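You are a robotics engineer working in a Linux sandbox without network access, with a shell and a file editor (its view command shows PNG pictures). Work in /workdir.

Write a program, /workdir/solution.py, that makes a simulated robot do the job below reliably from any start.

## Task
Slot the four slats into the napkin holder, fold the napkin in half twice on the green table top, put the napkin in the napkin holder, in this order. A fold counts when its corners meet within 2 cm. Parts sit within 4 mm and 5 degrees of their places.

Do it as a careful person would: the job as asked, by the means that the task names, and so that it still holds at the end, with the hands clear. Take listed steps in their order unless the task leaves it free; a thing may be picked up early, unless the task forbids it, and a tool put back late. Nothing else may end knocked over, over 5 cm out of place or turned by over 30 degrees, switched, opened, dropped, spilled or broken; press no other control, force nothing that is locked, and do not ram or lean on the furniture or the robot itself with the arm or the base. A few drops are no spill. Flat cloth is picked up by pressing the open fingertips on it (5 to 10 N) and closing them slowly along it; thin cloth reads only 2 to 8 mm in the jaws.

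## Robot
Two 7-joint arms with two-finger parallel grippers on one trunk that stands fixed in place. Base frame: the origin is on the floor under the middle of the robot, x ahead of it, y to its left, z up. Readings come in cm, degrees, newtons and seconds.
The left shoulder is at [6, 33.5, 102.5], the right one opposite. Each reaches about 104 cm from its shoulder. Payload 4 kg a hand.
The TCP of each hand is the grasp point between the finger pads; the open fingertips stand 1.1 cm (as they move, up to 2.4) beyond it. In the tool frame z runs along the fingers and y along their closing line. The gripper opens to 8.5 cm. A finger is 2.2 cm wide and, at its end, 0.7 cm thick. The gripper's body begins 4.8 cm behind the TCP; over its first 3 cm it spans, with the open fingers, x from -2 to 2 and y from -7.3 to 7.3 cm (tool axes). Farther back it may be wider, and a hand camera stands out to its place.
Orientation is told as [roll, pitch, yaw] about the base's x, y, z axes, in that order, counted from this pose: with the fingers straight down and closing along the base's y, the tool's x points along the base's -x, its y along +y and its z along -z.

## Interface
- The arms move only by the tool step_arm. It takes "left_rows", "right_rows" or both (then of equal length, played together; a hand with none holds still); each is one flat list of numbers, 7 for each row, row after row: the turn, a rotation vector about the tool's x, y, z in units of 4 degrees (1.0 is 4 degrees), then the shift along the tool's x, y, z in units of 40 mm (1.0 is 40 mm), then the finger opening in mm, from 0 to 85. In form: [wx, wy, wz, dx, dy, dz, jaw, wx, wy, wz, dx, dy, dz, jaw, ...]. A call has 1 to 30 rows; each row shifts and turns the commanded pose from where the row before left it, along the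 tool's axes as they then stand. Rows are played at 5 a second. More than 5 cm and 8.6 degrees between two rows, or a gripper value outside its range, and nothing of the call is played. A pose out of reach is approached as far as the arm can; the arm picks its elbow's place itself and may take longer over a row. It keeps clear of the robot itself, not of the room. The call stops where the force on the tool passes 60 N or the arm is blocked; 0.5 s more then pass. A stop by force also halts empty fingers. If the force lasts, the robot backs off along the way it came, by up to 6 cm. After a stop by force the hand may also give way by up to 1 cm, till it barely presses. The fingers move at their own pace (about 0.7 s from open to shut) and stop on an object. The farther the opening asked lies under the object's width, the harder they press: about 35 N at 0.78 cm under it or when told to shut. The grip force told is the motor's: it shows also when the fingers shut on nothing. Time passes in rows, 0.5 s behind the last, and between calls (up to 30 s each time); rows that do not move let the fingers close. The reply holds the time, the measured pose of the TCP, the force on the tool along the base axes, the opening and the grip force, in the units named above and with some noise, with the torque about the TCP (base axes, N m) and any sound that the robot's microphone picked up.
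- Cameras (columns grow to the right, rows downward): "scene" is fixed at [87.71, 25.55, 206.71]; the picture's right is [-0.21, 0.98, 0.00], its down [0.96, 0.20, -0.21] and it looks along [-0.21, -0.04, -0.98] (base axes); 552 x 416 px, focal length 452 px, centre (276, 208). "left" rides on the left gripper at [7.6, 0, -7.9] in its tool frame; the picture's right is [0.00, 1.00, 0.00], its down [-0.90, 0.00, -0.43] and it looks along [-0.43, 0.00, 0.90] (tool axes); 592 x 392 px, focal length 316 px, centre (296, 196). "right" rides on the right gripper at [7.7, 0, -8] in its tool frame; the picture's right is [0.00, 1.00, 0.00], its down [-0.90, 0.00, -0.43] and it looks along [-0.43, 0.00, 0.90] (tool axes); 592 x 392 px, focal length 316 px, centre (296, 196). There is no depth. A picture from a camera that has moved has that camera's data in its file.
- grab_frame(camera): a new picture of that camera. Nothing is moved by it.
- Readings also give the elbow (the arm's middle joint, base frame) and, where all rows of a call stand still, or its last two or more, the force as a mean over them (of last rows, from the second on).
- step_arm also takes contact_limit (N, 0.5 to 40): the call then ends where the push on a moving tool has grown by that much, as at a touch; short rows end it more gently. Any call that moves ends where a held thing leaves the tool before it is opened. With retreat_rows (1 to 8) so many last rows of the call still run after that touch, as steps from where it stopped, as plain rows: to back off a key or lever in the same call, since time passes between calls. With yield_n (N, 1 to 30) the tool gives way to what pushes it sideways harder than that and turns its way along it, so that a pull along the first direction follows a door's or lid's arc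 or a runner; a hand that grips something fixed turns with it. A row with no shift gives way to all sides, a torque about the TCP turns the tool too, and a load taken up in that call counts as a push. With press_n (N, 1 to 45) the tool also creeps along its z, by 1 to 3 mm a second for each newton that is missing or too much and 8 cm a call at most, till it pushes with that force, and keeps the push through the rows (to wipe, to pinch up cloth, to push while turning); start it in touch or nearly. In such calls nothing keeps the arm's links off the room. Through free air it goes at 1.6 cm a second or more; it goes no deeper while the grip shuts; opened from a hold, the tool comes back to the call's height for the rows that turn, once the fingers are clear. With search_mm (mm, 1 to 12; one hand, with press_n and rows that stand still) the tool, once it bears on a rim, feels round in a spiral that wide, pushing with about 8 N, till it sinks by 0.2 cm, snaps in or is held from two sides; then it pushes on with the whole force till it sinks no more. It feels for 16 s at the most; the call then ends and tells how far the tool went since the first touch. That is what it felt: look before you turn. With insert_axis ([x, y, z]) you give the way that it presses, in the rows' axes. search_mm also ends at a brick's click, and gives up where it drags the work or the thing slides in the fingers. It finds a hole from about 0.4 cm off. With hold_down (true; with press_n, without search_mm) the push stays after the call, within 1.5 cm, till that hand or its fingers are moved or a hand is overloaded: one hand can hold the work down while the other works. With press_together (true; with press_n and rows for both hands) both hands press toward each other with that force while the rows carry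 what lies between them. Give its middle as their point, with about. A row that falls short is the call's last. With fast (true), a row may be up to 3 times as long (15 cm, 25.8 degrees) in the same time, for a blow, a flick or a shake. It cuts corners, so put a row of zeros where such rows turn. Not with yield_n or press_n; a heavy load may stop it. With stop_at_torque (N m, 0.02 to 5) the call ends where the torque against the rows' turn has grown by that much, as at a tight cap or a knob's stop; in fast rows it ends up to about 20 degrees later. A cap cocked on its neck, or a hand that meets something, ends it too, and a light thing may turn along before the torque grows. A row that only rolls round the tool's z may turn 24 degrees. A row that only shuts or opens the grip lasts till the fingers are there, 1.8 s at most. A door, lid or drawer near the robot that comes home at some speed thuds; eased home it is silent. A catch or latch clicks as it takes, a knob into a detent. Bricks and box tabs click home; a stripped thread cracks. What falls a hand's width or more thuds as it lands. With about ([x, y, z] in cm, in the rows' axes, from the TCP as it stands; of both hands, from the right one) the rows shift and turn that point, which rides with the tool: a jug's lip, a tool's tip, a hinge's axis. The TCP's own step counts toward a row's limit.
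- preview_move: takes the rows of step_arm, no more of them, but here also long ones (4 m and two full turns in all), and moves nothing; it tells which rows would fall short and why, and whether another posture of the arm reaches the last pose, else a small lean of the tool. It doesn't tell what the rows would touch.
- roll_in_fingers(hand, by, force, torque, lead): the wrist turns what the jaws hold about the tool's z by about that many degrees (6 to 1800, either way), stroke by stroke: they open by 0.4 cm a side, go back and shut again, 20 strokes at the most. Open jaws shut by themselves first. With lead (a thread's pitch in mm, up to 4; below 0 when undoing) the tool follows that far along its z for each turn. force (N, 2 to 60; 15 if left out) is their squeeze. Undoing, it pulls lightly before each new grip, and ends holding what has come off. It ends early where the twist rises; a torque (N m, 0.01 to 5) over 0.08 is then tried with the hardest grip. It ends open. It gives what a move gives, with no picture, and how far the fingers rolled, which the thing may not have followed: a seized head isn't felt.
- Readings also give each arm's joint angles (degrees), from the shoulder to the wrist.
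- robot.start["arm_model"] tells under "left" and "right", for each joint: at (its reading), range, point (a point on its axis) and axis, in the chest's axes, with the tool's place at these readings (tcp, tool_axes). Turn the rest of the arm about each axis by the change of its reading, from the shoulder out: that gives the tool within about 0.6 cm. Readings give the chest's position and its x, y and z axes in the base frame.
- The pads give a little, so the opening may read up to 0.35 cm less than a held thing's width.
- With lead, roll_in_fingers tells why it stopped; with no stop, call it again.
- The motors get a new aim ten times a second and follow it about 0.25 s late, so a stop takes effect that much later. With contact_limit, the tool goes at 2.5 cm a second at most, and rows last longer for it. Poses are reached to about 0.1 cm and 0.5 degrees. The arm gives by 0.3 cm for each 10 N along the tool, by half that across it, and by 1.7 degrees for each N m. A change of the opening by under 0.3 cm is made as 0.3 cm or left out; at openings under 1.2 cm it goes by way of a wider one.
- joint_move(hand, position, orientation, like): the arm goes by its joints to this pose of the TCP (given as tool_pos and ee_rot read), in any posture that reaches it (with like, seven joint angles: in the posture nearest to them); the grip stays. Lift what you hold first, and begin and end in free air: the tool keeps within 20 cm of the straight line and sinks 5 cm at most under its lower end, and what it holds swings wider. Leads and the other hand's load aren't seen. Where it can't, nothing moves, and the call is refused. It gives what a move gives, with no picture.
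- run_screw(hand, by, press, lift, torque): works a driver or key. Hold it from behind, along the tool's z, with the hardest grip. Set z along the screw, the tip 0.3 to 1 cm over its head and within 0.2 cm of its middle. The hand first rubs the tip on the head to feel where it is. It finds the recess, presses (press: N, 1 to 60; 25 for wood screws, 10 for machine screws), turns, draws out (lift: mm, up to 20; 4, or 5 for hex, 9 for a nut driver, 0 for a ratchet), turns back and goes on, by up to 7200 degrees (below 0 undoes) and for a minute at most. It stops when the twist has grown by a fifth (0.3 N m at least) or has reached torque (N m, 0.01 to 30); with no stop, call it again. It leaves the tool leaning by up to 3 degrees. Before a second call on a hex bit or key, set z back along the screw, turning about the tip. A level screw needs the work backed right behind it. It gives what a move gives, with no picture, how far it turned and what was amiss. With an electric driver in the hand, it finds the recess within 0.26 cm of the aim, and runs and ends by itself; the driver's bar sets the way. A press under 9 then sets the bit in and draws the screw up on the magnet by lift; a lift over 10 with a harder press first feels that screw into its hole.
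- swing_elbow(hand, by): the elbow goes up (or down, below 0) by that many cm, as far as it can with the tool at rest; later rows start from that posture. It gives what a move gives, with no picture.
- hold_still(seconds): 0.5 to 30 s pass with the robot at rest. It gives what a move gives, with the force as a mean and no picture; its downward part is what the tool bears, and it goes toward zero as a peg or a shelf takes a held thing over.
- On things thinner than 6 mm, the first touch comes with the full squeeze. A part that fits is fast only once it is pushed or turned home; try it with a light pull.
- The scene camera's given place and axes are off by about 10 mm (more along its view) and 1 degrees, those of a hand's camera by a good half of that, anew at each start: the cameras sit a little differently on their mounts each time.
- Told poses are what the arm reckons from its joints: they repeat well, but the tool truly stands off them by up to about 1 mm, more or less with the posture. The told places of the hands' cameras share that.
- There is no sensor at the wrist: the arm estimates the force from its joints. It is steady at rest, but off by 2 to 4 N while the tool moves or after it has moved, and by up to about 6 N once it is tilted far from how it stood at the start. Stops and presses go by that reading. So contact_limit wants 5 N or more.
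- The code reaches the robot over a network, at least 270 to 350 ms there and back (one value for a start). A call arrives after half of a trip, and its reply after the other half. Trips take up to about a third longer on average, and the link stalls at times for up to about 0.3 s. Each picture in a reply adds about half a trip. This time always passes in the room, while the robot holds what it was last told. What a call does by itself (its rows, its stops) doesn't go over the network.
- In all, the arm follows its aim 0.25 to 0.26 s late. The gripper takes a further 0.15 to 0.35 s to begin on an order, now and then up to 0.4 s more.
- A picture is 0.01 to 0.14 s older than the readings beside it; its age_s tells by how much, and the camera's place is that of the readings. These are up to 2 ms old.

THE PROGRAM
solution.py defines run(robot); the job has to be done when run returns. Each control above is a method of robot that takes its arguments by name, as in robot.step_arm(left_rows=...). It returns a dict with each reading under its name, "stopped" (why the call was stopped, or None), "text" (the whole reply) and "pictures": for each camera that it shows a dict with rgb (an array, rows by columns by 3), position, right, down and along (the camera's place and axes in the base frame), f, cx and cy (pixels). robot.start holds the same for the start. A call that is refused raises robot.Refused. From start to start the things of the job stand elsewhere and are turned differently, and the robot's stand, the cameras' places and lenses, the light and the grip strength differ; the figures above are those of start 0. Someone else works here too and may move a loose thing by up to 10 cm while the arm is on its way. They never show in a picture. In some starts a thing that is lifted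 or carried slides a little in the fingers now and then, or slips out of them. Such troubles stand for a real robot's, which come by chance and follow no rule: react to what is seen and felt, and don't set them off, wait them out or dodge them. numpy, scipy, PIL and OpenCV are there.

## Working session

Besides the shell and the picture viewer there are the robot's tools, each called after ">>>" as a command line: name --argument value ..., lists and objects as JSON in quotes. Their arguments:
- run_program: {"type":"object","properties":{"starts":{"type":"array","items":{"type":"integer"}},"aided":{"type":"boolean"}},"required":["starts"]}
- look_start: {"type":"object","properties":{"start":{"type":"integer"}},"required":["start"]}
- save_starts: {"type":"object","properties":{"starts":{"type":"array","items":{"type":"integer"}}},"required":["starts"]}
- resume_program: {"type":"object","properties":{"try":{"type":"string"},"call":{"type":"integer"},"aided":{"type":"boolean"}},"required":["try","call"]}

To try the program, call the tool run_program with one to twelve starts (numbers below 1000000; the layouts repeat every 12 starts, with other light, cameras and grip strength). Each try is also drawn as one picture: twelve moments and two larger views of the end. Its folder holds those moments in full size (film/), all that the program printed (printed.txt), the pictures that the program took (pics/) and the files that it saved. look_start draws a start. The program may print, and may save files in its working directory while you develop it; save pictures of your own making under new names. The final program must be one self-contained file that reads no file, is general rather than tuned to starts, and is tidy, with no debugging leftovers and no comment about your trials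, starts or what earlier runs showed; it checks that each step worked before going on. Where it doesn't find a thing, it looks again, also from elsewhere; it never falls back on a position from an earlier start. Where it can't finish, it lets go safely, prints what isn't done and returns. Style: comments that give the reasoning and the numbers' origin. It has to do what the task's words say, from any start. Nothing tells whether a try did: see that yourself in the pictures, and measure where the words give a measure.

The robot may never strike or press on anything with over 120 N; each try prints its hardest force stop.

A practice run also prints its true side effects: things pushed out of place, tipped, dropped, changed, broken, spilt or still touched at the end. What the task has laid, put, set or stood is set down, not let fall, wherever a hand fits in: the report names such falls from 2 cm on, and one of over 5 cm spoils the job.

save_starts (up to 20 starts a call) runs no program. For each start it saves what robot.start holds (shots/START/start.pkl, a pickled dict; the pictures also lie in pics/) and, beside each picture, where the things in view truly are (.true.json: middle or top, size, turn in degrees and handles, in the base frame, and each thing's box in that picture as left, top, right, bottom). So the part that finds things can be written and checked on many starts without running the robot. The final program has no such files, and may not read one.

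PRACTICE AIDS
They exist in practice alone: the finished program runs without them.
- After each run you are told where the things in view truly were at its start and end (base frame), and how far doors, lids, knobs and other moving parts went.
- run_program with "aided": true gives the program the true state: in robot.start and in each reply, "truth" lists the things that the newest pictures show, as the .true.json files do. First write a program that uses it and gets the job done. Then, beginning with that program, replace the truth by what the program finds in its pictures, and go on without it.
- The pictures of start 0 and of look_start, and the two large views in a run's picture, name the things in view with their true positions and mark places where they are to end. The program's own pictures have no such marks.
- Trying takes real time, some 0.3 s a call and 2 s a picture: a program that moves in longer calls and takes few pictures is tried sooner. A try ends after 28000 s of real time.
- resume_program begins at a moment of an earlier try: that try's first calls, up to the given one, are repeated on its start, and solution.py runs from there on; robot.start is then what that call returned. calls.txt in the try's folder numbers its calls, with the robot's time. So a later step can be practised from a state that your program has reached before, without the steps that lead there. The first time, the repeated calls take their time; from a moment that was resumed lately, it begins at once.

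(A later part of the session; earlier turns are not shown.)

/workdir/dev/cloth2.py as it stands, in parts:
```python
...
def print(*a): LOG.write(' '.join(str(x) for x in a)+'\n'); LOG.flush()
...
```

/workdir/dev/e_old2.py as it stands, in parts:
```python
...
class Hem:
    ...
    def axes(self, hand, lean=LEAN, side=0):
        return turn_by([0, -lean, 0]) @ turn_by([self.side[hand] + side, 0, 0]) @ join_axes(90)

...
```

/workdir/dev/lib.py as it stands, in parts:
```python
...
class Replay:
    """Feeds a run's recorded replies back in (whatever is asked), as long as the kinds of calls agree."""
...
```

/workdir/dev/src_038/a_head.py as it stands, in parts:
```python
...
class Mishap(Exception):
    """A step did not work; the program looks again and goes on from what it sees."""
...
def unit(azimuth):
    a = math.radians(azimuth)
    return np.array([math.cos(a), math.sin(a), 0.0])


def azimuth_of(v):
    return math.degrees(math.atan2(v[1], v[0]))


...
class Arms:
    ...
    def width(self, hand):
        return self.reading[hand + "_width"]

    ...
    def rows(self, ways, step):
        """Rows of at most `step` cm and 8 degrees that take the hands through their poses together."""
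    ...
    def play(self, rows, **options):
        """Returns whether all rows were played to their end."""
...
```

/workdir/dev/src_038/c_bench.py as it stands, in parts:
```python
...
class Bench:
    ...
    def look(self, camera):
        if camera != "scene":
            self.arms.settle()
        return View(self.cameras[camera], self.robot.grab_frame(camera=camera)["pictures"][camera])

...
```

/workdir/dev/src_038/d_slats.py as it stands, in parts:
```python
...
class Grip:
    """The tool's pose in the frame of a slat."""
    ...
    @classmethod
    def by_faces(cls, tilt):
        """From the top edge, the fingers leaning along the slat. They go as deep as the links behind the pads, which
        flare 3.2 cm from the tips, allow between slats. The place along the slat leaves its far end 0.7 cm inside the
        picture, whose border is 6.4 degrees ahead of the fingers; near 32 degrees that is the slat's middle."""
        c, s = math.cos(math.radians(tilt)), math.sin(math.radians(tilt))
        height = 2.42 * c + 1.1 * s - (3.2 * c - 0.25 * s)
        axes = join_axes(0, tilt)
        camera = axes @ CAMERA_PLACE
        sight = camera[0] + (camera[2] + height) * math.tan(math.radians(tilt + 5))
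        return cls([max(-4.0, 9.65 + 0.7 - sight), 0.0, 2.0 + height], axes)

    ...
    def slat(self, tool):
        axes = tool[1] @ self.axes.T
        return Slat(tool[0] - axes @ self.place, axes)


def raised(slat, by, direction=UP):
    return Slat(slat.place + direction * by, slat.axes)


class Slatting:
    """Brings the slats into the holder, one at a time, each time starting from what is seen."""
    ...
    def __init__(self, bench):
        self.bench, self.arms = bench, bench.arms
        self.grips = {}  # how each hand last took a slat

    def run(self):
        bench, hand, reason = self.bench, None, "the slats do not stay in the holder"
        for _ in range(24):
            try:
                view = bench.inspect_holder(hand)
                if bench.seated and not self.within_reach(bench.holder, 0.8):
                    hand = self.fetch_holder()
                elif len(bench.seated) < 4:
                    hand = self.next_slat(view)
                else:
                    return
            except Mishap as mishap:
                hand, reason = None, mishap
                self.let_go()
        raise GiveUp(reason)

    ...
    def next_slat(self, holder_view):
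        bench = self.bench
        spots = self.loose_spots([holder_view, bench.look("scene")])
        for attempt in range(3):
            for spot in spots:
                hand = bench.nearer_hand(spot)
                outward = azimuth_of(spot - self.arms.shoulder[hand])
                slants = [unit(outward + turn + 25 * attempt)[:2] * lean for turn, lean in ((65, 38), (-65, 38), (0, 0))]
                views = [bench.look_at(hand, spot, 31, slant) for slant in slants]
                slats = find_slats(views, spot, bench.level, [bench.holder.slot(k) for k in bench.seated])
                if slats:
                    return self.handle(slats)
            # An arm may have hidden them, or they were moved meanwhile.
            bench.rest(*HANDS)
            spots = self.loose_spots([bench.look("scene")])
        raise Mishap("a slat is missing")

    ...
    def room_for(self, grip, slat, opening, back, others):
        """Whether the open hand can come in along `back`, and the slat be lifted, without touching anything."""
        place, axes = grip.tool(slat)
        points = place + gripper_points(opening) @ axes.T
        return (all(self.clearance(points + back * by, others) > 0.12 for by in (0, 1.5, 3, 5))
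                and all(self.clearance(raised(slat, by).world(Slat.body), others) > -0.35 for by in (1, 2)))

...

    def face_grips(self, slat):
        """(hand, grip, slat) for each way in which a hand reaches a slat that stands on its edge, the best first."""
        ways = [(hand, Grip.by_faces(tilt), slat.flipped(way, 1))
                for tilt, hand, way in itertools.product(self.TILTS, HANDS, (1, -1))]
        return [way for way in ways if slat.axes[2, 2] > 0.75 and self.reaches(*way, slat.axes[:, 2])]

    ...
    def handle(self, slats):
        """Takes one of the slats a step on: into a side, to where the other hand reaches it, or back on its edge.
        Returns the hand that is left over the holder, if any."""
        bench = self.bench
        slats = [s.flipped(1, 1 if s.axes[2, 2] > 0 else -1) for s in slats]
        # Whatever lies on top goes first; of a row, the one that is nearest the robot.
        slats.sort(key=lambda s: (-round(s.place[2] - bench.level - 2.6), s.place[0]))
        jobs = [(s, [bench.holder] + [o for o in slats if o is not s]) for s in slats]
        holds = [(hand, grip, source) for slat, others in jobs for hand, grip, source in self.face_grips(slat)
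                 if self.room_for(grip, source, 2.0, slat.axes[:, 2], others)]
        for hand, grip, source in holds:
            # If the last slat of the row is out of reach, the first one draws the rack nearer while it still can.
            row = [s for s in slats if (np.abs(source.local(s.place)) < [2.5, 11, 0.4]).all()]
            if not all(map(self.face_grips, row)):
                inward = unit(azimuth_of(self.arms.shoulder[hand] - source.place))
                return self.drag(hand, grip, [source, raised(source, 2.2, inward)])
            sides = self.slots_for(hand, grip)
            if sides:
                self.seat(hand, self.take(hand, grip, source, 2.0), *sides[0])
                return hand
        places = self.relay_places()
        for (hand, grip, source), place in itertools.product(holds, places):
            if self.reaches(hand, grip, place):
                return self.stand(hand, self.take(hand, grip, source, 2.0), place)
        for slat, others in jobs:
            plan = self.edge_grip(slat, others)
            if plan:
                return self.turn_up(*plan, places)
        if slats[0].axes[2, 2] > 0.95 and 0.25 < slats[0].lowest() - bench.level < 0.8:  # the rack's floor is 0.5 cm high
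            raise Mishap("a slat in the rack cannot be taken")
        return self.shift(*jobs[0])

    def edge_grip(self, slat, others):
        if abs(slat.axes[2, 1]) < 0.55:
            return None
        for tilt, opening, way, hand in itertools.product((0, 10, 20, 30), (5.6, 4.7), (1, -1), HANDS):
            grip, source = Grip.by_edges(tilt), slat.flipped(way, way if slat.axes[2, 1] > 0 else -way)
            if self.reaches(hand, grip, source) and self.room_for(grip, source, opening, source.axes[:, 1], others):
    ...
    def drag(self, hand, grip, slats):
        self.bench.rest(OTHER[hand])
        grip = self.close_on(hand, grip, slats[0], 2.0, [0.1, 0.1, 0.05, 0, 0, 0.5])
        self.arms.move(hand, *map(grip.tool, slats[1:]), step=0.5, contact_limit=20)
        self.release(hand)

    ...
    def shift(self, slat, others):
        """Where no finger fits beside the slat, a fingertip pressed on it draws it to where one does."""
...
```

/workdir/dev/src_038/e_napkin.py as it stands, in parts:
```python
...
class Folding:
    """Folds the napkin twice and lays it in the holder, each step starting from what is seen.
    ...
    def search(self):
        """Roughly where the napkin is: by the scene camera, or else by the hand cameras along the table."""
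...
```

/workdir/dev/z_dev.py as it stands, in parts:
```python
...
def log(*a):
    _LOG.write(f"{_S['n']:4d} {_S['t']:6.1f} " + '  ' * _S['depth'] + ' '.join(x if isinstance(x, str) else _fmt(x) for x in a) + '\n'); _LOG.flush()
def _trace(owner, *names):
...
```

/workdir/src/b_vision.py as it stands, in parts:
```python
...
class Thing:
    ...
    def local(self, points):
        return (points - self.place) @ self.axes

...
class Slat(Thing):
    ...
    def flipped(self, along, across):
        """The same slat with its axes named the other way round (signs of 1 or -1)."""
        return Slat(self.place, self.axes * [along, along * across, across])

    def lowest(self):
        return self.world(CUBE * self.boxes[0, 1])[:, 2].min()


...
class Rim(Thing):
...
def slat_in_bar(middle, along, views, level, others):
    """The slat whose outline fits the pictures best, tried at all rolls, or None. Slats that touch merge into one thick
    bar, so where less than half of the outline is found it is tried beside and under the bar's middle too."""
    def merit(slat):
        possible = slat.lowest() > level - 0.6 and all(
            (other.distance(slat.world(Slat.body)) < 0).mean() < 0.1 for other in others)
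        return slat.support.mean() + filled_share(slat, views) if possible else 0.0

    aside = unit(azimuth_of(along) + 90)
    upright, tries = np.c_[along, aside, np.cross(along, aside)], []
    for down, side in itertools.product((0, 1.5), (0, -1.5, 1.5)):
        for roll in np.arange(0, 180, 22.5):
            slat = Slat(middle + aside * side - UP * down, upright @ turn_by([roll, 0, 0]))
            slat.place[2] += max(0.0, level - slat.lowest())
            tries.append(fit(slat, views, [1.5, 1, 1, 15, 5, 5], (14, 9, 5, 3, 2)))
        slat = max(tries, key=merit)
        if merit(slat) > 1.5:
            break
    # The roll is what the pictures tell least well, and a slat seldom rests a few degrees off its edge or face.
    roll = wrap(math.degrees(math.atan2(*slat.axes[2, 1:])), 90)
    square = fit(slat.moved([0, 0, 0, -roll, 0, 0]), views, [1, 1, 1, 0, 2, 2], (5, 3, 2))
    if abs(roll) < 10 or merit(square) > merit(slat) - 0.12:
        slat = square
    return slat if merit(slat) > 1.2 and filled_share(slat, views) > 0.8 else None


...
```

View /workdir/z.png

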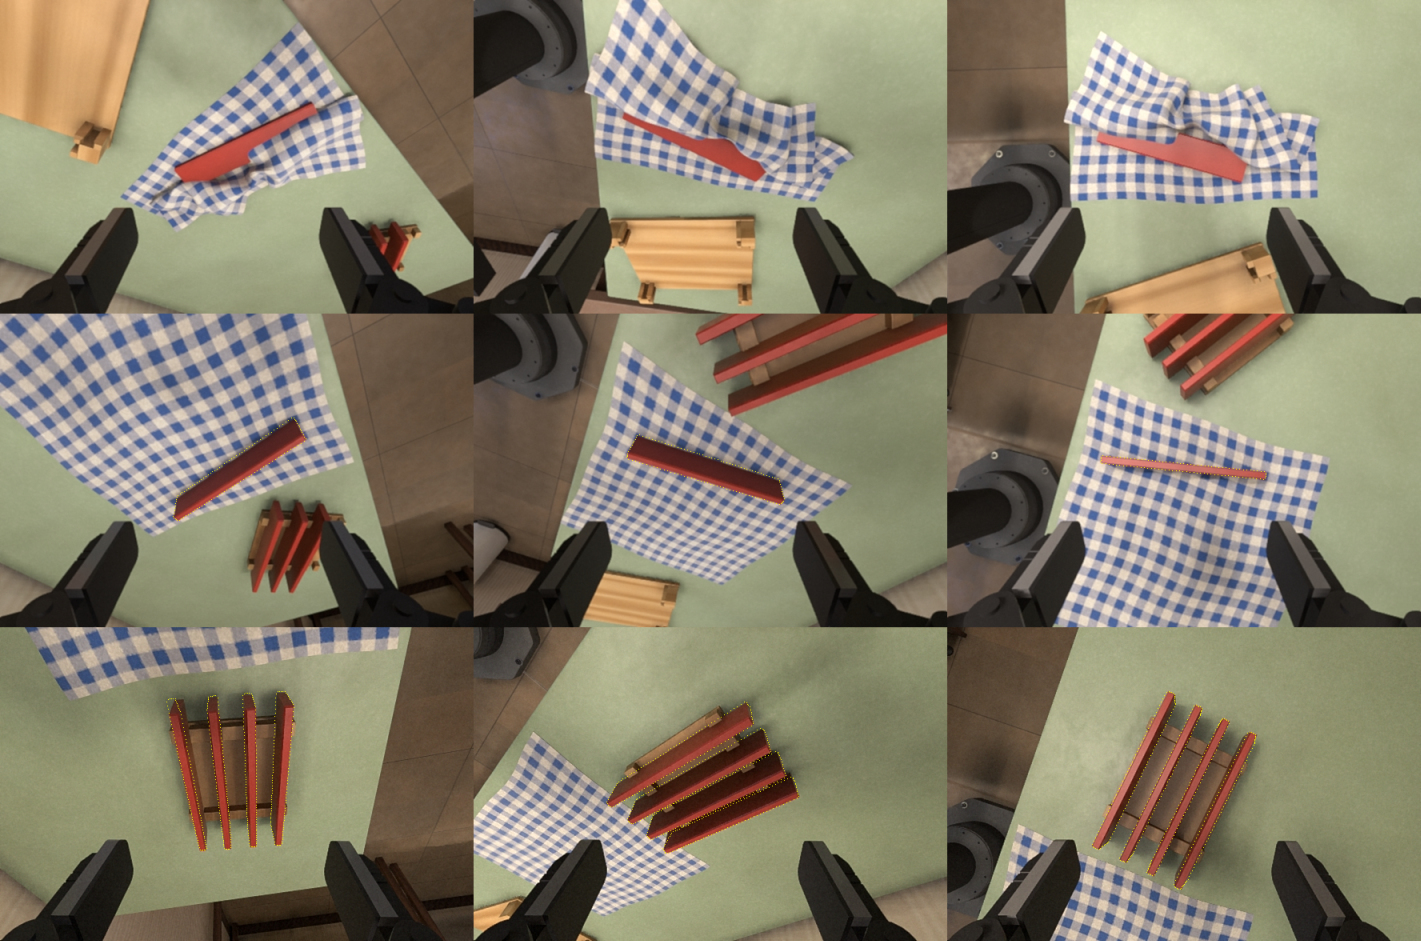

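```bash
cd /workdir; python - <<'EOF'
def sub(f,a,b):
    s=open(f).read(); assert s.count(a)==1,(f,a,s.count(a)); open(f,'w').write(s.replace(a,b))
sub('src/b_vision.py',"if abs(roll) < 10 or merit(square) > merit(slat) - 0.12:","if merit(square) > merit(slat) - (0.3 if abs(roll) < 18 else 0.1):")
f='src/d_slats.py'
sub(f,'''    def by_faces(cls, tilt):''','''    def by_faces(cls, tilt, higher=0.0):''')
sub(f,'''height = 2.42 * c + 1.1 * s - (3.2 * c - 0.25 * s)''','''height = 2.42 * c + 1.1 * s - (3.2 * c - 0.25 * s) + higher''')
sub(f,'''        self.grips = {}  # how each hand last took a slat
''','''        self.grips = {}  # how each hand last took a slat
        self.mishaps = 0
''')
sub(f,'''                hand, reason = None, mishap
''','''                hand, reason, self.mishaps = None, mishap, self.mishaps + 1
''')
sub(f,'''                outward = azimuth_of(spot - self.arms.shoulder[hand])
                slants = [unit(outward + turn + 25 * attempt)[:2] * lean for turn, lean in ((65, 38), (-65, 38), (0, 0))]
''','''                # From above and from either side; from other sides if what was seen before may have misled.
                ahead = azimuth_of(spot - self.arms.shoulder[hand]) + (0, 25, -25)[(attempt + self.mishaps) % 3]
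                slants = [unit(ahead + turn)[:2] * lean for turn, lean in ((65, 38), (-65, 38), (0, 0))]
''')
sub(f,'''    def face_grips(self, slat):''','''    def face_grips(self, slat, higher=0.0):''')
sub(f,'''ways = [(hand, Grip.by_faces(tilt), slat.flipped(way, 1))''','''ways = [(hand, Grip.by_faces(tilt, higher), slat.flipped(way, 1))''')
sub(f,'''        holds = [(hand, grip, source) for slat, others in jobs for hand, grip, source in self.face_grips(slat)
                 if self.room_for(grip, source, 2.0, slat.axes[:, 2], others)]
        for hand, grip, source in holds:
            # If the last slat of the row is out of reach, the first one draws the rack nearer while it still can.
            row = [s for s in slats if (np.abs(source.local(s.place)) < [2.5, 11, 0.4]).all()]
            if not all(map(self.face_grips, row)):
                inward = unit(azimuth_of(self.arms.shoulder[hand] - source.place))
                return self.drag(hand, grip, [source, raised(source, 2.2, inward)])
''','''        # A grip 1 cm higher keeps the fingertips above a slat that has fallen onto the rack.
        holds = self.holds(jobs, 0.0) or self.holds(jobs, 1.0)
        for hand, grip, source in holds:
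            # If the last slat in the rack is out of reach, the first one draws the rack nearer while it still can.
            if self.in_rack(source) and not all(map(self.face_grips, filter(self.in_rack, slats))):
                inward = unit(azimuth_of(self.arms.shoulder[hand] - source.place))
                return self.drag(hand, grip, [source, raised(source, 2.2, inward)])
''')
sub(f,'''        if slats[0].axes[2, 2] > 0.95 and 0.25 < slats[0].lowest() - bench.level < 0.8:  # the rack's floor is 0.5 cm high
            raise Mishap("a slat in the rack cannot be taken")
        return self.shift(*jobs[0])
''','''        for slat, others in jobs:
            if not self.in_rack(slat):
                return self.shift(slat, others)
        raise Mishap("a slat in the rack cannot be taken")

    def in_rack(self, slat):
        """The rack's floor is 0.5 cm high."""
        return slat.axes[2, 2] > 0.98 and 0.25 < slat.place[2] - 2.0 - self.bench.level < 0.8

    def holds(self, jobs, higher):
        return [(hand, grip, source) for slat, others in jobs for hand, grip, source in self.face_grips(slat, higher)
                if self.room_for(grip, source, 2.0, slat.axes[:, 2], others)]
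''')
EOF
cat > dev/drop.py <<'EOF'

# forced drops: mostly just after the lift, over the rack
_carry = Slatting.carry; _D = {'n': 0, 'rng': None}
def _dcarry(s, hand, grip, goal):
    if _D['rng'] is None: _D['rng'] = np.random.default_rng([SEED, _S.get('L', 0)])
    rng = _D['rng']
    if s.arms.width(hand) < 2 and _D['n'] < DROPS and rng.random() < (1, 0.5, 0.5, 0.5)[_D['n']] * (0.5 if _D['n'] == 0 and len(s.bench.seated) < 2 else 1):
        _D['n'] += 1; play = s.arms.play
        def p2(rows, **o):
            r = rows[hand]; u = rng.random()
            k = int(rng.integers(0, 5)) if u < EARLY else len(r) - int(rng.integers(0, 6)) if u < EARLY + LATE else int(len(r) * rng.random())
            k = max(0, min(k, len(r) - 1))
            for row in r[k:]: row[6] = 16.0
            rows[hand] = r[:k + 2]; log('DROP', k, len(r)); play(rows, **o); s.arms.play = play
            s.arms.grip([hand], 0, 0); return False
        s.arms.play = p2
    return _carry(s, hand, grip, goal)
Slatting.carry = _dcarry
_trace(Slatting, 'drag', 'fetch_holder')
def _nofold(s): s.search(); s.bench.look('scene')
if not NAPKIN: Folding.run = _nofold
EOF
cat > dev/var1.py <<'EOF'
SLATS = True
PEEK = False
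VARIANT = {}
SEED, DROPS, EARLY, LATE, NAPKIN = 1, 3, 0.55, 0.25, False
EOF
export OMP_NUM_THREADS=1 OPENBLAS_NUM_THREADS=1; python dev/fs.py '038_start24|030_start31|038_start34' 2>&1 | cut -c1-330; head -c 300 dev/var.py; dev/build.sh z_dev var1 cl drop; cat dev/dry.py | head -30
```

```text
24 cases; with a wrong slat 0 ; missed 0 of 57 ; cpu mean 3.4 max 7.8
SLATS = True
PEEK = True
VARIANT = {}
UNDEFINED _F in _brief
1770 solution.py
import sys; sys.path.insert(0,'/workdir/dev')
import lib
from lib import *
import pickle, types
class R: start=pickle.load(open('/workdir/shots/0/start.pkl','rb'))
class FB:
    def __init__(s,holder=None):
        s.arms=Arms(R); s.table=Thing([49.8+29,25,74],np.eye(3),[([0,0,-1.5],[30,60,1.5])]); s.out=[]; s.holder=holder; s.last={}; s.all=[]
        s.arms.pose=lambda h: s.last[h][:2]; s.arms.width=lambda h:.3; s.arms.settle=lambda t=0:0
        s.arms.grip=lambda *a,**k:0; s.arms.move=lambda h,*w,**k:s.go({h:w}); s.rest=lambda *a:0
        s.look=lambda c: types.SimpleNamespace(cloth=np.zeros((5,5),bool),dark=np.zeros((5,5),bool)); s.let_go=lambda:0; s.rise=lambda *a:0
    def go(s,ways,step=4):
        s.all.append(ways)
        s.out.append({h:min(s.arms.margin(h,*p) for p in w) for h,w in ways.items()}); s.last.update({h:w[-1] for h,w in ways.items()})
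        s.arms.jaw.update({h:w[-1][2] for h,w in ways.items()})
        if len(ways)==2:
            pts=lambda a:a[0]+gripper_points(a[2])@a[1].T
            d=min(np.linalg.norm(pts(a)[::3,None]-pts(b)[::3],axis=-1).min() for a,b in zip(ways['left'],ways['right']))
            s.out[-1]['gap']=d
            if s.holder: s.out[-1]['hol']=min(s.holder.distance(pts(a)).min() for w in ways.values() for a in w)
    def show(s): return ' | '.join(' '.join('%.1f'%v for v in o.values()) for o in s.out)
lib.cloth_corner=lambda v,r,e,o:e
lib.fit=lambda *a,**k:types.SimpleNamespace(support=[1])
lib.Slatting=lambda b:types.SimpleNamespace(run=lambda:0)
def make(y,sides,overhang,holder=None,**k):
    b=FB(holder); f=Folding(b); f.rim=Rim([49.8,0,74],np.eye(3)); f.check_unmoved=lambda:0; f.to_rim=lambda *a:0; f.lane=lambda *a:y
    f.napkin=types.SimpleNamespace(corners=np.array([[-overhang,y+sides[1]/2-.5,0],[-overhang,y-sides[1]/2+.5,0],[0,0,0],[0,0,0]]),sides=np.array(sides),middle=np.array([sides[0]/2-overhang,y,0]),turn=0)
    f.__dict__.update(k); return b,f
if __name__=='__main__':
  for y in (22,29): b,f=make(y,(33.4,33.2),1.9); f.fold(); print('fold',y,b.show())
```

```bash
cd /workdir; cat > dev/rp.py <<'EOF'
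"""replays runs against the current src to catch crashes: rp.py RUN... (stops where the calls differ)"""
exec(open('/workdir/dev/lib.py').read())
for d in sys.argv[1:]:
    r=Replay(d)
    # the dev build's extra pictures before a release are skipped
    rel=Folding.release
    def peek(s,*a):
        while r.R[r.i+1][0]=='grab_frame': r.i+=1
        rel(s,*a)
    Folding.release=peek
    try: run(r); print(d,'end',r.i,len(r.R))
    except Replay.End as e: print(d,'differs',e,len(r.R))
    Folding.release=rel
EOF
export OMP_NUM_THREADS=1 OPENBLAS_NUM_THREADS=1; python dev/rp.py 038_start26 038_start24
```

```text
038_start26 end 302 303
038_start24 differs (77, 'swing_elbow') 535
```

>>> run_program --starts '[36,37,38,39,40,41,42,43,44,45,46,47]' --aided true

```text
start 36: the program ran to its end; ended at 667 s after 297 calls; force stops 0; side effects: none; picture: runs/039_start36/film.png
truly, at the start (base frame, cm): napkin holder middle [66.6, -10.3, 76.1], turned -163.0 degrees; side slat middle [60.1, 56.7, 76.6], turned -126.0 degrees; side slat middle [62.8, 54.7, 76.6], turned -126.0 degrees; side slat middle [65.6, 52.7, 76.6], turned -126.0 degrees; side slat middle [68.3, 50.7, 76.6], turned -126.0 degrees; napkin middle [67.0, 25.1, 74.0], its own corners [[51.0, 42.4, 74.1], [50.0, 10.1, 74.1], [82.2, 8.5, 74.1], [83.2, 40.8, 74.1]], 100% lying open; green table top top [79.8, 25.0, 74.0], turned -90.0 degrees; napkin holder top [66.6, -10.3, 75.0], turned -163.0 degrees; slotted block middle [64.2, 53.7, 74.9], turned -126.0 degrees
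truly, at the end (base frame, cm):

start 37: the program ran to its end; ended at 801 s after 380 calls; force stops 0; side effects: none; picture: runs/039_start37/film.png
truly, at the start (base frame, cm): napkin holder middle [68.3, -7.5, 76.1], turned 18.0 degrees; side slat middle [57.0, 60.3, 76.6], turned -104.0 degrees; side slat middle [60.3, 59.5, 76.6], turned -104.0 degrees; side slat middle [63.7, 58.7, 76.6], turned -104.0 degrees; side slat middle [67.0, 57.9, 76.6], turned -104.0 degrees; napkin middle [74.6, 28.7, 74.0], its own corners [[58.4, 45.8, 74.1], [57.7, 13.6, 74.1], [90.0, 12.2, 74.1], [90.7, 44.6, 74.1]], 100% lying open; green table top top [79.8, 30.0, 74.0], turned -90.0 degrees; napkin holder top [68.3, -7.5, 75.0], turned 18.0 degrees; slotted block middle [62.0, 59.1, 74.9], turned -104.0 degrees
truly, at the end (base frame, cm): napkin holder middle [68.2, -7.4, 76.1], turned 18.0 degrees; side slat middle [58.3, -10.7, 77.0], turned 108.0 degrees; side slat middle [78.1, -4.2, 77.0], turned -72.0 degrees; side slat middle [65.0, 2.5, 77.0], turned -162.0 degrees; side slat middle [66.9, 57.9, 76.6], turned -104.0 degrees; napkin middle [74.6, 28.7, 74.0], its own corners [[58.4, 45.8, 74.1], [57.7, 13.6, 74.1], [90.0, 12.2, 74.1], [90.7, 44.6, 74.1]], 100% lying open; green table top top [79.8, 30.0, 74.0], turned -90.0 degrees; napkin holder top [68.2, -7.4, 75.0], turned 18.0 degrees; blue cased muffin middle [48.3, -56.5, 77.1], turned -129.0 degrees; red cased muffin middle [48.3, -64.5, 77.1], turned 106.0 degrees; green cased muffin middle [56.3, -56.5, 77.1], turned 12.0 degrees; blue cased muffin middle [56.3, -64.5, 77.1], turned -113.0 degrees; green cased muffin middle [64.3, -56.5, 77.1], turned -160.0 degrees; slotted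 block middle [62.0, 59.1, 74.9], turned -104.0 degrees; muffin board middle [60.3, -64.5, 74.4], turned -90.0 degrees; red cased muffin middle [64.3, -64.5, 77.1], turned 90.0 degrees
Not done (a slat is missing): 1 of the 4 slats, 2 of the 2 folds, and putting the napkin in the holder.

start 38: the program ran to its end; ended at 814 s after 350 calls; force stops 0; side effects: none; picture: runs/039_start38/film.png
truly, at the start (base frame, cm): napkin holder middle [67.8, -7.5, 76.1], turned 89.0 degrees; side slat middle [63.6, 58.1, 76.6], turned -122.0 degrees; side slat middle [66.5, 56.3, 76.6], turned -122.0 degrees; side slat middle [69.4, 54.5, 76.6], turned -122.0 degrees; side slat middle [72.3, 52.7, 76.6], turned -122.0 degrees; napkin middle [76.3, 25.7, 74.0], its own corners [[60.7, 43.4, 74.1], [58.9, 11.1, 74.1], [91.1, 8.7, 74.1], [92.9, 41.0, 74.1]], 100% lying open; green table top top [79.8, 25.0, 74.0], turned -90.0 degrees; napkin holder top [67.8, -7.5, 75.0], turned 89.0 degrees; slotted block middle [68.0, 55.4, 74.9], turned -122.0 degrees
truly, at the end (base frame, cm): napkin holder middle [67.6, -7.5, 76.1], turned 88.0 degrees; side slat middle [78.0, -7.8, 77.0], turned -92.0 degrees; side slat middle [67.2, -17.9, 77.0], turned -2.0 degrees; side slat middle [57.2, -7.2, 77.0], turned 88.0 degrees; side slat middle [68.0, 2.9, 77.0], turned -2.0 degrees; napkin middle [75.8, 25.3, 74.0], its own corners [[60.7, 43.4, 74.1], [58.2, 11.4, 74.1], [90.1, 7.9, 74.1], [92.7, 40.2, 74.1]], 100% lying open; green table top top [79.8, 25.0, 74.0], turned -90.0 degrees; napkin holder top [67.6, -7.5, 75.0], turned 88.0 degrees; blue cased muffin middle [48.3, -61.5, 77.1], turned -129.0 degrees; muffin board middle [60.3, -69.5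, 74.4], turned -90.0 degrees; slotted block middle [68.6, 54.9, 74.9], turned -121.0 degrees

start 39: the program ran to its end; ended at 794 s after 355 calls; force stops 0; side effects: none; picture: runs/039_start39/film.png
truly, at the start (base frame, cm): napkin holder middle [73.1, -8.3, 76.1], turned 152.0 degrees; side slat middle [64.3, 61.3, 76.6], turned -123.0 degrees; side slat middle [67.2, 59.4, 76.6], turned -123.0 degrees; side slat middle [70.0, 57.6, 76.6], turned -123.0 degrees; side slat middle [72.9, 55.8, 76.6], turned -123.0 degrees; napkin middle [70.3, 24.9, 74.0], its own corners [[53.8, 41.9, 74.1], [53.6, 9.5, 74.1], [85.9, 8.6, 74.1], [86.2, 41.0, 74.1]], 100% lying open; green table top top [79.8, 25.0, 74.0], turned -90.0 degrees; napkin holder top [73.1, -8.3, 75.0], turned 152.0 degrees; slotted block middle [68.6, 58.5, 74.9], turned -123.0 degrees
truly, at the end (base frame, cm): napkin holder middle [72.7, -7.9, 76.1], turned 152.0 degrees; side slat middle [77.6, 1.3, 77.0], turned -28.0 degrees; side slat middle [63.5, -3.1, 77.0], turned 62.0 degrees; side slat middle [82.0, -12.7, 77.0], turned -118.0 degrees; side slat middle [67.9, -17.1, 77.0], turned 152.0 degrees; napkin middle [70.3, 25.1, 74.0], its own corners [[53.8, 41.9, 74.1], [54.0, 9.6, 74.1], [85.3, 8.7, 74.1], [86.2, 41.0, 74.1]], 100% lying open; green table top top [79.8, 25.0, 74.0], turned -90.0 degrees; napkin holder top [72.7, -7.9, 75.0], turned 152.0 degrees; blue cased muffin middle [48.3, -61.5, 77.1], turned -129.0 degrees; red cased muffin middle [48.3, -69.5, 77.1], turned 106.0 degrees; green cased muffin middle [56.3, -61.5, 77.1], turned 12.0 degrees; blue cased muffin middle [56.3, -69.5, 77.1], turned -113.0 degrees; green cased muffin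 middle [64.3, -61.5, 77.1], turned -160.0 degrees; muffin board middle [60.3, -69.5, 74.4], turned -90.0 degrees; red cased muffin middle [64.3, -69.5, 77.1], turned 90.0 degrees; slotted block middle [68.6, 58.5, 74.9], turned -123.0 degrees

start 40: the program ran to its end; ended at 550 s after 248 calls; force stops 0; side effects: none; picture: runs/039_start40/film.png
truly, at the start (base frame, cm): napkin holder middle [71.3, -12.9, 76.1], turned -146.0 degrees; side slat middle [58.3, 53.5, 76.6], turned -100.0 degrees; side slat middle [61.7, 52.9, 76.6], turned -100.0 degrees; side slat middle [65.0, 52.3, 76.6], turned -100.0 degrees; side slat middle [68.3, 51.7, 76.6], turned -100.0 degrees; napkin middle [74.4, 24.8, 74.0], its own corners [[56.8, 40.5, 74.1], [58.9, 8.2, 74.1], [91.1, 9.6, 74.1], [89.1, 41.9, 74.1]], 100% lying open; green table top top [79.8, 25.0, 74.0], turned -90.0 degrees; napkin holder top [71.3, -12.9, 75.0], turned -146.0 degrees; slotted block middle [63.3, 52.6, 74.9], turned -100.0 degrees
truly, at the end (base frame, cm): napkin holder middle [70.9, -12.8, 76.1], turned -145.0 degrees; side slat middle [79.5, -6.9, 77.0], turned -55.0 degrees; side slat middle [65.0, -4.3, 77.0], turned 35.0 degrees; side slat middle [62.4, -18.8, 77.0], turned -55.0 degrees; side slat middle [76.9, -21.4, 77.0], turned 35.0 degrees; napkin middle [74.4, 24.8, 74.0], its own corners [[56.8, 40.5, 74.1], [58.9, 8.2, 74.1], [91.1, 9.6, 74.1], [89.1, 41.9, 74.1]], 100% lying open; green table top top [79.8, 25.0, 74.0], turned -90.0 degrees; napkin holder top [70.9, -12.8, 75.0], turned -145.0 degrees; blue cased muffin middle [48.3, -61.5, 77.1], turned -129.0 degrees; slotted block middle [63.1, 52.6, 74.9], turned -100.0 degrees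; muffin board middle [60.3, -69.5, 74.4], turned -90.0 degrees

start 41: the program ran to its end; ended at 991 s after 439 calls; force stops 0; side effects: none; picture: runs/039_start41/film.png
truly, at the start (base frame, cm): napkin holder middle [64.1, -9.2, 76.1], turned 2.0 degrees; side slat middle [57.2, 52.8, 76.6], turned -73.0 degrees; side slat middle [60.4, 53.8, 76.6], turned -73.0 degrees; side slat middle [63.7, 54.8, 76.6], turned -73.0 degrees; side slat middle [66.9, 55.8, 76.6], turned -73.0 degrees; napkin middle [70.3, 24.9, 74.0], its own corners [[53.8, 41.9, 74.1], [53.6, 9.5, 74.1], [85.9, 8.6, 74.1], [86.2, 41.0, 74.1]], 100% lying open; green table top top [79.8, 25.0, 74.0], turned -90.0 degrees; napkin holder top [64.1, -9.2, 75.0], turned 2.0 degrees; slotted block middle [62.1, 54.3, 74.9], turned -73.0 degrees
truly, at the end (base frame, cm): napkin holder middle [64.2, -9.2, 76.1], turned 2.0 degrees; side slat middle [74.6, -8.9, 77.0], turned 92.0 degrees; side slat middle [63.9, 1.2, 77.0], turned -178.0 degrees; side slat middle [53.8, -9.6, 77.0], turned -88.0 degrees; side slat middle [64.6, -19.7, 77.0], turned -178.0 degrees; napkin middle [70.4, 25.0, 74.0], its own corners [[54.0, 41.9, 74.1], [53.7, 9.6, 74.1], [85.8, 8.7, 74.1], [86.2, 41.0, 74.1]], 100% lying open; green table top top [79.8, 25.0, 74.0], turned -90.0 degrees; napkin holder top [64.2, -9.2, 75.0], turned 2.0 degrees; blue cased muffin middle [48.3, -61.5, 77.1], turned -129.0 degrees; red cased muffin middle [48.3, -69.5, 77.1], turned 106.0 degrees; green cased muffin middle [56.3, -61.5, 77.1], turned 12.0 degrees; blue cased muffin middle [56.3, -69.5, 77.1], turned -113.0 degrees; slotted block middle [61.8, 54.3, 74.9], turned -73.0 degrees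; green cased muffin middle [64.3, -61.5, 77.1], turned -160.0 degrees; muffin board middle [60.3, -69.5, 74.4], turned -90.0 degrees; red cased muffin middle [64.3, -69.5, 77.1], turned 90.0 degrees

start 42: the program ran to its end; ended at 572 s after 256 calls; force stops 0; side effects: none; picture: runs/039_start42/film.png
truly, at the start (base frame, cm): napkin holder middle [70.8, -8.5, 76.1], turned 118.0 degrees; side slat middle [59.0, 52.9, 76.6], turned -70.0 degrees; side slat middle [62.2, 54.0, 76.6], turned -70.0 degrees; side slat middle [65.4, 55.1, 76.6], turned -70.0 degrees; side slat middle [68.6, 56.3, 76.6], turned -70.0 degrees; napkin middle [70.3, 25.0, 74.0], its own corners [[53.8, 41.9, 74.1], [53.6, 9.5, 74.1], [85.9, 8.7, 74.1], [86.1, 41.0, 74.1]], 100% lying open; green table top top [79.8, 25.0, 74.0], turned -90.0 degrees; napkin holder top [70.8, -8.5, 75.0], turned 118.0 degrees; slotted block middle [63.8, 54.6, 74.9], turned -70.0 degrees
truly, at the end (base frame, cm): napkin holder middle [70.7, -8.4, 76.1], turned 119.0 degrees; side slat middle [61.5, -13.5, 77.0], turned 119.0 degrees; side slat middle [79.8, -3.4, 77.0], turned 119.0 degrees; side slat middle [75.7, -17.5, 77.0], turned -151.0 degrees; side slat middle [65.6, 0.7, 77.0], turned 29.0 degrees; napkin middle [70.3, 25.0, 74.0], its own corners [[53.8, 41.9, 74.1], [53.6, 9.5, 74.1], [85.9, 8.8, 74.1], [86.1, 41.0, 74.1]], 100% lying open; green table top top [79.8, 25.0, 74.0], turned -90.0 degrees; napkin holder top [70.7, -8.4, 75.0], turned 119.0 degrees; blue cased muffin middle [48.3, -61.5, 77.1], turned -129.0 degrees; slotted block middle [63.7, 54.6, 74.9], turned -70.0 degrees; muffin board middle [60.3, -69.5, 74.4], turned -90.0 degrees

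start 43: the program ran to its end; ended at 655 s after 288 calls; force stops 0; side effects: none; picture: runs/039_start43/film.png
truly, at the start (base frame, cm): napkin holder middle [74.7, -11.8, 76.1], turned 75.0 degrees; side slat middle [63.4, 54.6, 76.6], turned -97.0 degrees; side slat middle [66.8, 54.1, 76.6], turned -97.0 degrees; side slat middle [70.2, 53.7, 76.6], turned -97.0 degrees; side slat middle [73.5, 53.3, 76.6], turned -97.0 degrees; napkin middle [67.2, 26.1, 74.0], its own corners [[51.0, 43.3, 74.1], [50.3, 11.0, 74.1], [82.6, 9.7, 74.1], [83.2, 42.0, 74.1]], 100% lying open; green table top top [79.8, 25.0, 74.0], turned -90.0 degrees; napkin holder top [74.7, -11.8, 75.0], turned 75.0 degrees; slotted block middle [68.5, 53.9, 74.9], turned -97.0 degrees
truly, at the end (base frame, cm): napkin holder middle [74.7, -11.8, 76.1], turned 75.0 degrees; side slat middle [77.4, -1.7, 77.0], turned 165.0 degrees; side slat middle [64.7, -9.0, 77.0], turned -105.0 degrees; side slat middle [72.0, -21.8, 77.0], turned 165.0 degrees; side slat middle [84.7, -14.5, 77.0], turned -105.0 degrees; napkin middle [67.2, 26.2, 74.0], its own corners [[51.0, 43.3, 74.1], [50.4, 11.0, 74.1], [82.6, 9.8, 74.1], [83.2, 42.0, 74.1]], 100% lying open; green table top top [79.8, 25.0, 74.0], turned -90.0 degrees; napkin holder top [74.7, -11.8, 75.0], turned 75.0 degrees; blue cased muffin middle [48.3, -61.5, 77.1], turned -129.0 degrees; red cased muffin middle [48.3, -69.5, 77.1], turned 106.0 degrees; green cased muffin middle [56.3, -61.5, 77.1], turned 12.0 degrees; blue cased muffin middle [56.3, -69.5, 77.1], turned -113.0 degrees; green cased muffin middle [64.3, -61.5, 77.1], turned -160.0 degrees; muffin board middle [60.3, -69.5, 74.4],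 turned -90.0 degrees; red cased muffin middle [64.3, -69.5, 77.1], turned 90.0 degrees; slotted block middle [68.4, 53.9, 74.9], turned -97.0 degrees

start 44: the program ran to its end; ended at 419 s after 191 calls; force stops 0; side effects: none; picture: runs/039_start44/film.png
truly, at the start (base frame, cm): napkin holder middle [66.6, -6.0, 76.1], turned -89.0 degrees; side slat middle [64.2, 56.7, 76.6], turned -113.0 degrees; side slat middle [67.4, 55.3, 76.6], turned -113.0 degrees; side slat middle [70.5, 54.0, 76.6], turned -113.0 degrees; side slat middle [73.6, 52.7, 76.6], turned -113.0 degrees; napkin middle [74.4, 24.8, 74.0], its own corners [[57.2, 40.8, 74.1], [58.5, 8.6, 74.1], [90.8, 9.3, 74.1], [89.4, 41.5, 74.1]], 100% lying open; green table top top [79.8, 25.0, 74.0], turned -90.0 degrees; napkin holder top [66.6, -6.0, 75.0], turned -89.0 degrees; slotted block middle [68.9, 54.7, 74.9], turned -113.0 degrees
truly, at the end (base frame, cm): napkin holder middle [66.5, -6.1, 76.1], turned -89.0 degrees; side slat middle [66.5, 4.3, 77.0], turned -179.0 degrees; side slat middle [56.2, -6.2, 77.0], turned 91.0 degrees; side slat middle [77.0, -6.1, 77.0], turned 91.0 degrees; side slat middle [66.7, -16.5, 77.0], turned -179.0 degrees; napkin middle [74.4, 24.8, 74.0], its own corners [[57.2, 40.8, 74.1], [58.5, 8.6, 74.1], [90.8, 9.3, 74.1], [89.4, 41.6, 74.1]], 100% lying open; green table top top [79.8, 25.0, 74.0], turned -90.0 degrees; napkin holder top [66.5, -6.1, 75.0], turned -89.0 degrees; blue cased muffin middle [48.3, -61.5, 77.1], turned -129.0 degrees; red cased muffin middle [48.3, -69.5, 77.1], turned 106.0 degrees; green cased muffin middle [56.3, -61.5, 77.1], turned 12.0 degrees; blue cased muffin middle [56.3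, -69.5, 77.1], turned -113.0 degrees; green cased muffin middle [64.3, -61.5, 77.1], turned -160.0 degrees; muffin board middle [60.3, -69.5, 74.4], turned -90.0 degrees; red cased muffin middle [64.3, -69.5, 77.1], turned 90.0 degrees; slotted block middle [68.9, 54.7, 74.9], turned -113.0 degrees

start 45: the program ran to its end; ended at 487 s after 223 calls; force stops 0; side effects: none; picture: runs/039_start45/film.png
truly, at the start (base frame, cm): napkin holder middle [72.5, -11.8, 76.1], turned -162.0 degrees; side slat middle [57.8, 57.2, 76.6], turned -74.0 degrees; side slat middle [61.1, 58.1, 76.6], turned -74.0 degrees; side slat middle [64.4, 59.1, 76.6], turned -74.0 degrees; side slat middle [67.6, 60.0, 76.6], turned -74.0 degrees; napkin middle [70.3, 25.0, 74.0], its own corners [[53.8, 41.9, 74.1], [53.6, 9.5, 74.1], [85.9, 8.7, 74.1], [86.1, 41.0, 74.1]], 100% lying open; green table top top [79.8, 25.0, 74.0], turned -90.0 degrees; napkin holder top [72.5, -11.8, 75.0], turned -162.0 degrees; slotted block middle [62.7, 58.6, 74.9], turned -74.0 degrees
truly, at the end (base frame, cm):

start 46: the program ran to its end; ended at 1441 s after 629 calls; force stops 0; side effects: none; picture: runs/039_start46/film.png
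truly, at the start (base frame, cm): napkin holder middle [71.2, -7.2, 76.1], turned 72.0 degrees; side slat middle [60.5, 61.6, 76.6], turned -117.0 degrees; side slat middle [63.5, 60.0, 76.6], turned -117.0 degrees; side slat middle [66.5, 58.4, 76.6], turned -117.0 degrees; side slat middle [69.6, 56.9, 76.6], turned -117.0 degrees; napkin middle [73.5, 23.1, 74.0], its own corners [[57.3, 40.2, 74.1], [56.6, 7.9, 74.1], [88.9, 6.6, 74.1], [89.5, 38.9, 74.1]], 100% lying open; green table top top [79.8, 25.0, 74.0], turned -90.0 degrees; napkin holder top [71.2, -7.2, 75.0], turned 72.0 degrees; slotted block middle [65.0, 59.2, 74.9], turned -117.0 degrees
truly, at the end (base frame, cm): napkin holder middle [71.1, -7.1, 76.1], turned 71.0 degrees; side slat middle [61.3, -3.7, 77.0], turned 71.0 degrees; side slat middle [74.5, 2.8, 77.0], turned -19.0 degrees; side slat middle [67.7, -16.9, 77.0], turned 161.0 degrees; side slat middle [73.3, 55.5, 74.4], turned -116.0 degrees; napkin middle [73.5, 23.1, 74.0], its own corners [[57.3, 40.1, 74.1], [56.6, 7.9, 74.1], [88.9, 6.6, 74.1], [89.5, 38.9, 74.1]], 100% lying open; green table top top [79.8, 25.0, 74.0], turned -90.0 degrees; napkin holder top [71.1, -7.1, 75.0], turned 71.0 degrees; blue cased muffin middle [48.3, -61.5, 77.1], turned -129.0 degrees; green cased muffin middle [56.3, -61.5, 77.1], turned 12.0 degrees; green cased muffin middle [64.3, -61.5, 77.1], turned -160.0 degrees; muffin board middle [60.3, -69.5, 74.4], turned -90.0 degrees; slotted block middle [65.5, 59.3, 74.9], turned -116.0 degrees; blue cased muffin middle [72.3, -61.5, 77.1], turned -176.0 degrees
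Not done (the fingers met something): 1 of the 4 slats, 2 of the 2 folds, and putting the napkin in the holder.

start 47: the program ran to its end; ended at 551 s after 242 calls; force stops 0; side effects: none; picture: runs/039_start47/film.png
truly, at the start (base frame, cm): napkin holder middle [69.6, -6.3, 76.1], turned -95.0 degrees; side slat middle [59.1, 57.8, 76.6], turned -88.0 degrees; side slat middle [62.4, 58.0, 76.6], turned -88.0 degrees; side slat middle [65.8, 58.1, 76.6], turned -88.0 degrees; side slat middle [69.2, 58.2, 76.6], turned -88.0 degrees; napkin middle [70.3, 25.0, 74.0], its own corners [[53.8, 41.9, 74.1], [53.6, 9.5, 74.1], [85.9, 8.7, 74.1], [86.1, 41.0, 74.1]], 100% lying open; green table top top [79.8, 25.0, 74.0], turned -90.0 degrees; napkin holder top [69.6, -6.3, 75.0], turned -95.0 degrees; slotted block middle [64.1, 58.0, 74.9], turned -88.0 degrees
truly, at the end (base frame, cm): napkin holder middle [69.5, -6.4, 76.1], turned -96.0 degrees; side slat middle [59.2, -5.4, 77.0], turned 84.0 degrees; side slat middle [68.5, -16.8, 77.0], turned 174.0 degrees; side slat middle [70.6, 4.0, 77.0], turned 174.0 degrees; side slat middle [79.9, -7.6, 77.0], turned -96.0 degrees; napkin middle [70.4, 24.9, 74.0], its own corners [[53.8, 41.8, 74.1], [53.7, 9.5, 74.1], [86.0, 8.7, 74.1], [86.1, 41.0, 74.1]], 100% lying open; green table top top [79.8, 25.0, 74.0], turned -90.0 degrees; napkin holder top [69.5, -6.4, 75.0], turned -96.0 degrees; blue cased muffin middle [48.3, -61.5, 77.1], turned -129.0 degrees; red cased muffin middle [48.3, -69.5, 77.1], turned 106.0 degrees; green cased muffin middle [56.3, -61.5, 77.1], turned 12.0 degrees; blue cased muffin middle [56.3, -69.5, 77.1], turned -113.0 degrees; green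 cased muffin middle [64.3, -61.5, 77.1], turned -160.0 degrees; slotted block middle [64.1, 58.0, 74.9], turned -88.0 degrees; muffin board middle [60.3, -69.5, 74.4], turned -90.0 degrees; red cased muffin middle [64.3, -69.5, 77.1], turned 90.0 degrees
```

```bash
cd /workdir; cat > dev/ss.sh <<'EOF'
#!/bin/bash
# slat-stage summary: ss.sh GLOB
for d in /workdir/runs/$1; do echo "== ${d##*/}"; grep -E '!!|DROP|> (seat|stand|turn_up|shift|drag|fetch_holder)|Error|##' $d/log.txt | grep -v 'changed by' | sed -E 's/^ *([0-9]+) +[0-9.]+ +/\1 /; s/> (seat|stand|turn_up|shift|drag|fetch_holder).*/\1/; s/mv .*## stopped in row ([0-9]+) [^:]*: (.{22}).*/[r\1 \2]/; s/!! Mishap (the )?/!/; s/ \[[a-z_]+:[0-9]+.*, ([a-z_]+):[0-9]+, ([a-z_]+):[0-9]+\]/ @\1/' | tr '\n' ';' | cut -c1-${2:-1500}; echo; done
EOF
chmod +x dev/ss.sh; dev/ss.sh '039_*'
```

```text
== 039_start36
53 seat;82 seat;111 seat;111 DROP 8 28;113 !slat slipped out @carry;130 turn_up;150 seat;150 DROP 10 25;152 !slat slipped out @carry;169 turn_up;187 seat;216 seat;216 DROP 16 21;218 !slat slipped out @carry;234 turn_up;254 stand;283 seat;

== 039_start37
53 seat;53 DROP 17 20;55 !slat slipped out @carry;70 turn_up;89 seat;89 DROP 0 25;91 !slat slipped out @carry;108 turn_up;128 seat;128 DROP 2 25;130 !slat slipped out @carry;147 turn_up;167 seat;199 seat;228 seat;244 !a slat is missing @run;252 !a slat is missing @run;260 !a slat is missing @run;268 !a slat is missing @run;276 !a slat is missing @run;284 !a slat is missing @run;292 !a slat is missing @run;300 !a slat is missing @run;308 !a slat is missing @run;316 !a slat is missing @run;324 !a slat is missing @run;332 !a slat is missing @run;340 !a slat is missing @run;348 !a slat is missing @run;356 !a slat is missing @run;364 !a slat is missing @run;372 !a slat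 is missing @run;380 !a slat is missing @run;380 !! GiveUp a slat is missing [run:1706, run:1621, str, run:873];

== 039_start38
52 seat;52 DROP 0 17;54 !slat slipped out @carry;77 seat;77 DROP 0 18;79 !slat slipped out @carry;102 seat;102 DROP 10 16;103 mv 12 l[67.86,15.02,88.38][15,36,6] F[-1.7,-1.1,0.4] w1.6 j[0,15,-41] ## heard: thud;104 !slat slipped out @carry;121 turn_up;141 seat;172 seat;173 [r19 the held thing left th];175 !slat slipped out @carry;198 seat;221 turn_up;239 seat;263 turn_up;282 stand;311 [r5 the held thing left th];312 !slat slipped out @take;336 seat;

== 039_start39
52 seat;52 DROP 3 38;54 !slat slipped out @carry;77 seat;83 !slat does not go in @handle;85 stand;114 seat;114 DROP 2 5;115 mv 4 l[62.86,-1.16,88.11][-116,-13,-27] F[2.6,-2.1,-1.7] w1.6 j[11,77,87] ## heard: thud;116 !slat slipped out @carry;139 seat;168 seat;173 !slat does not go in @handle;175 stand;175 DROP 7 10;177 !slat slipped out @carry;195 shift;215 turn_up;233 seat;264 seat;269 !slat does not go in @handle;271 stand;299 seat;322 turn_up;341 seat;

== 039_start40
54 seat;54 DROP 17 19;56 !slat slipped out @carry;78 seat;108 seat;139 seat;169 stand;169 DROP 1 14;171 !slat slipped out @carry;195 seat;195 DROP 0 18;196 mv 2 r[65.77,27.98,89.07][81,7,47] F[-0.7,3.5,0.5] w1.56 j[-45,47,72] ## heard: thud;197 !slat slipped out @carry;214 turn_up;233 seat;

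== 039_start41
52 [r5 the held thing left th];53 !slat slipped out @take;76 seat;76 DROP 22 26;77 mv 24 l[63.49,5.3,88.64][10,27,3] F[-0.5,1.6,1.0] w1.6 j[-5,34,-38] ## heard: thud;78 !slat slipped out @carry;95 shift;116 turn_up;124 [r6 the held thing left th];125 !slat slipped out @take;142 turn_up;162 seat;162 DROP 15 20;164 !slat slipped out @carry;180 turn_up;187 [r5 the held thing left th];188 !slat slipped out @take;203 turn_up;221 seat;221 DROP 10 11;223 !slat slipped out @carry;241 turn_up;261 seat;291 seat;320 seat;321 [r16 the held thing left th];323 !slat slipped out @carry;348 seat;377 [r5 the held thing left th];378 !slat slipped out @take;401 [r5 the held thing left th];402 !slat slipped out @take;425 seat;

== 039_start42
52 seat;52 DROP 29 37;55 !slat slipped out @carry;71 turn_up;89 seat;120 seat;150 seat;150 DROP 3 21;151 mv 5 l[65.57,42.29,88.79][90,-2,25] F[-0.1,-0.9,-1.3] w1.6 j[19,70,-99] ## heard: thud;152 !slat slipped out @carry;175 seat;175 DROP 1 20;176 mv 3 l[68.17,48.2,88.66][97,-5,26] F[-0.2,-1.9,-1.9] w1.6 j[17,77,-98] ## heard: thud;177 !slat slipped out @carry;201 seat;224 turn_up;242 seat;

== 039_start43
54 seat;54 DROP 18 21;55 mv 20 l[76.83,0.97,88.01][-19,27,-8] F[-1.0,-3.0,-1.8] w1.6 j[-19,40,4] ## heard: thud;56 !slat slipped out @carry;78 seat;78 DROP 1 4;79 mv 3 l[77.23,-0.18,88.07][-17,29,-9] F[-2.5,-0.3,0.6] w1.6 j[-6,38,-6] ## heard: thud;80 !slat slipped out @carry;96 turn_up;114 seat;114 DROP 3 13;115 mv 5 r[73.45,6.27,88.62][-4,24,26] F[1.5,3.1,0.6] w1.6 j[-60,41,8] ## heard: thud;116 !slat slipped out @carry;134 turn_up;154 seat;186 seat;215 seat;245 stand;274 seat;

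== 039_start44
52 seat;81 seat;111 seat;111 DROP 2 21;113 !slat slipped out @carry;129 turn_up;147 seat;177 seat;

== 039_start45
53 seat;82 seat;112 seat;112 DROP 0 43;114 !slat slipped out @carry;131 turn_up;150 stand;179 seat;208 seat;

== 039_start46
52 seat;82 seat;82 DROP 3 23;84 !slat slipped out @carry;107 seat;130 turn_up;150 seat;150 DROP 5 16;152 !slat slipped out @carry;169 turn_up;187 seat;187 DROP 11 16;188 mv 13 r[78.53,-6.27,88.77][58,12,31] F[-2.7,-0.6,0.0] w1.6 j[-42,63,64] ## heard: thud;189 !slat slipped out @carry;204 shift;222 turn_up;240 seat;270 [r5 the held thing left th];271 !slat slipped out @take;287 turn_up;292 !fingers met something @take;309 turn_up;314 !fingers met something @take;332 turn_up;337 !fingers met something @take;354 turn_up;359 !fingers met something @take;376 turn_up;381 !fingers met something @take;399 turn_up;404 !fingers met something @take;421 turn_up;426 !fingers met something @take;443 turn_up;448 !fingers met something @take;466 turn_up;471 !fingers met something @take;488 turn_up;493 !fingers met something @take;510 turn_up;515 !fingers met something @take;533 turn_up;538 !fingers met something @take;555 turn_up;560 !fingers met something @take;577 turn_up;582 !fingers met something @take;600 turn_up;605 !fingers met something @take;622 turn_up;627 !fingers met something @take;629 !! GiveUp the fingers met something [run:1706, run:1621, str, run:873];

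== 039_start47
52 seat;52 DROP 1 37;54 !slat slipped out @carry;77 seat;107 seat;136 seat;136 DROP 20 24;137 mv 22 l[70.62,8.73,88.43][3,24,0] F[0.3,2.5,-0.2] w1.57 j[-1,39,-26] ## heard: thud;138 !slat slipped out @carry;154 turn_up;172 seat;172 DROP 10 11;174 !slat slipped out @carry;199 stand;228 seat;
```

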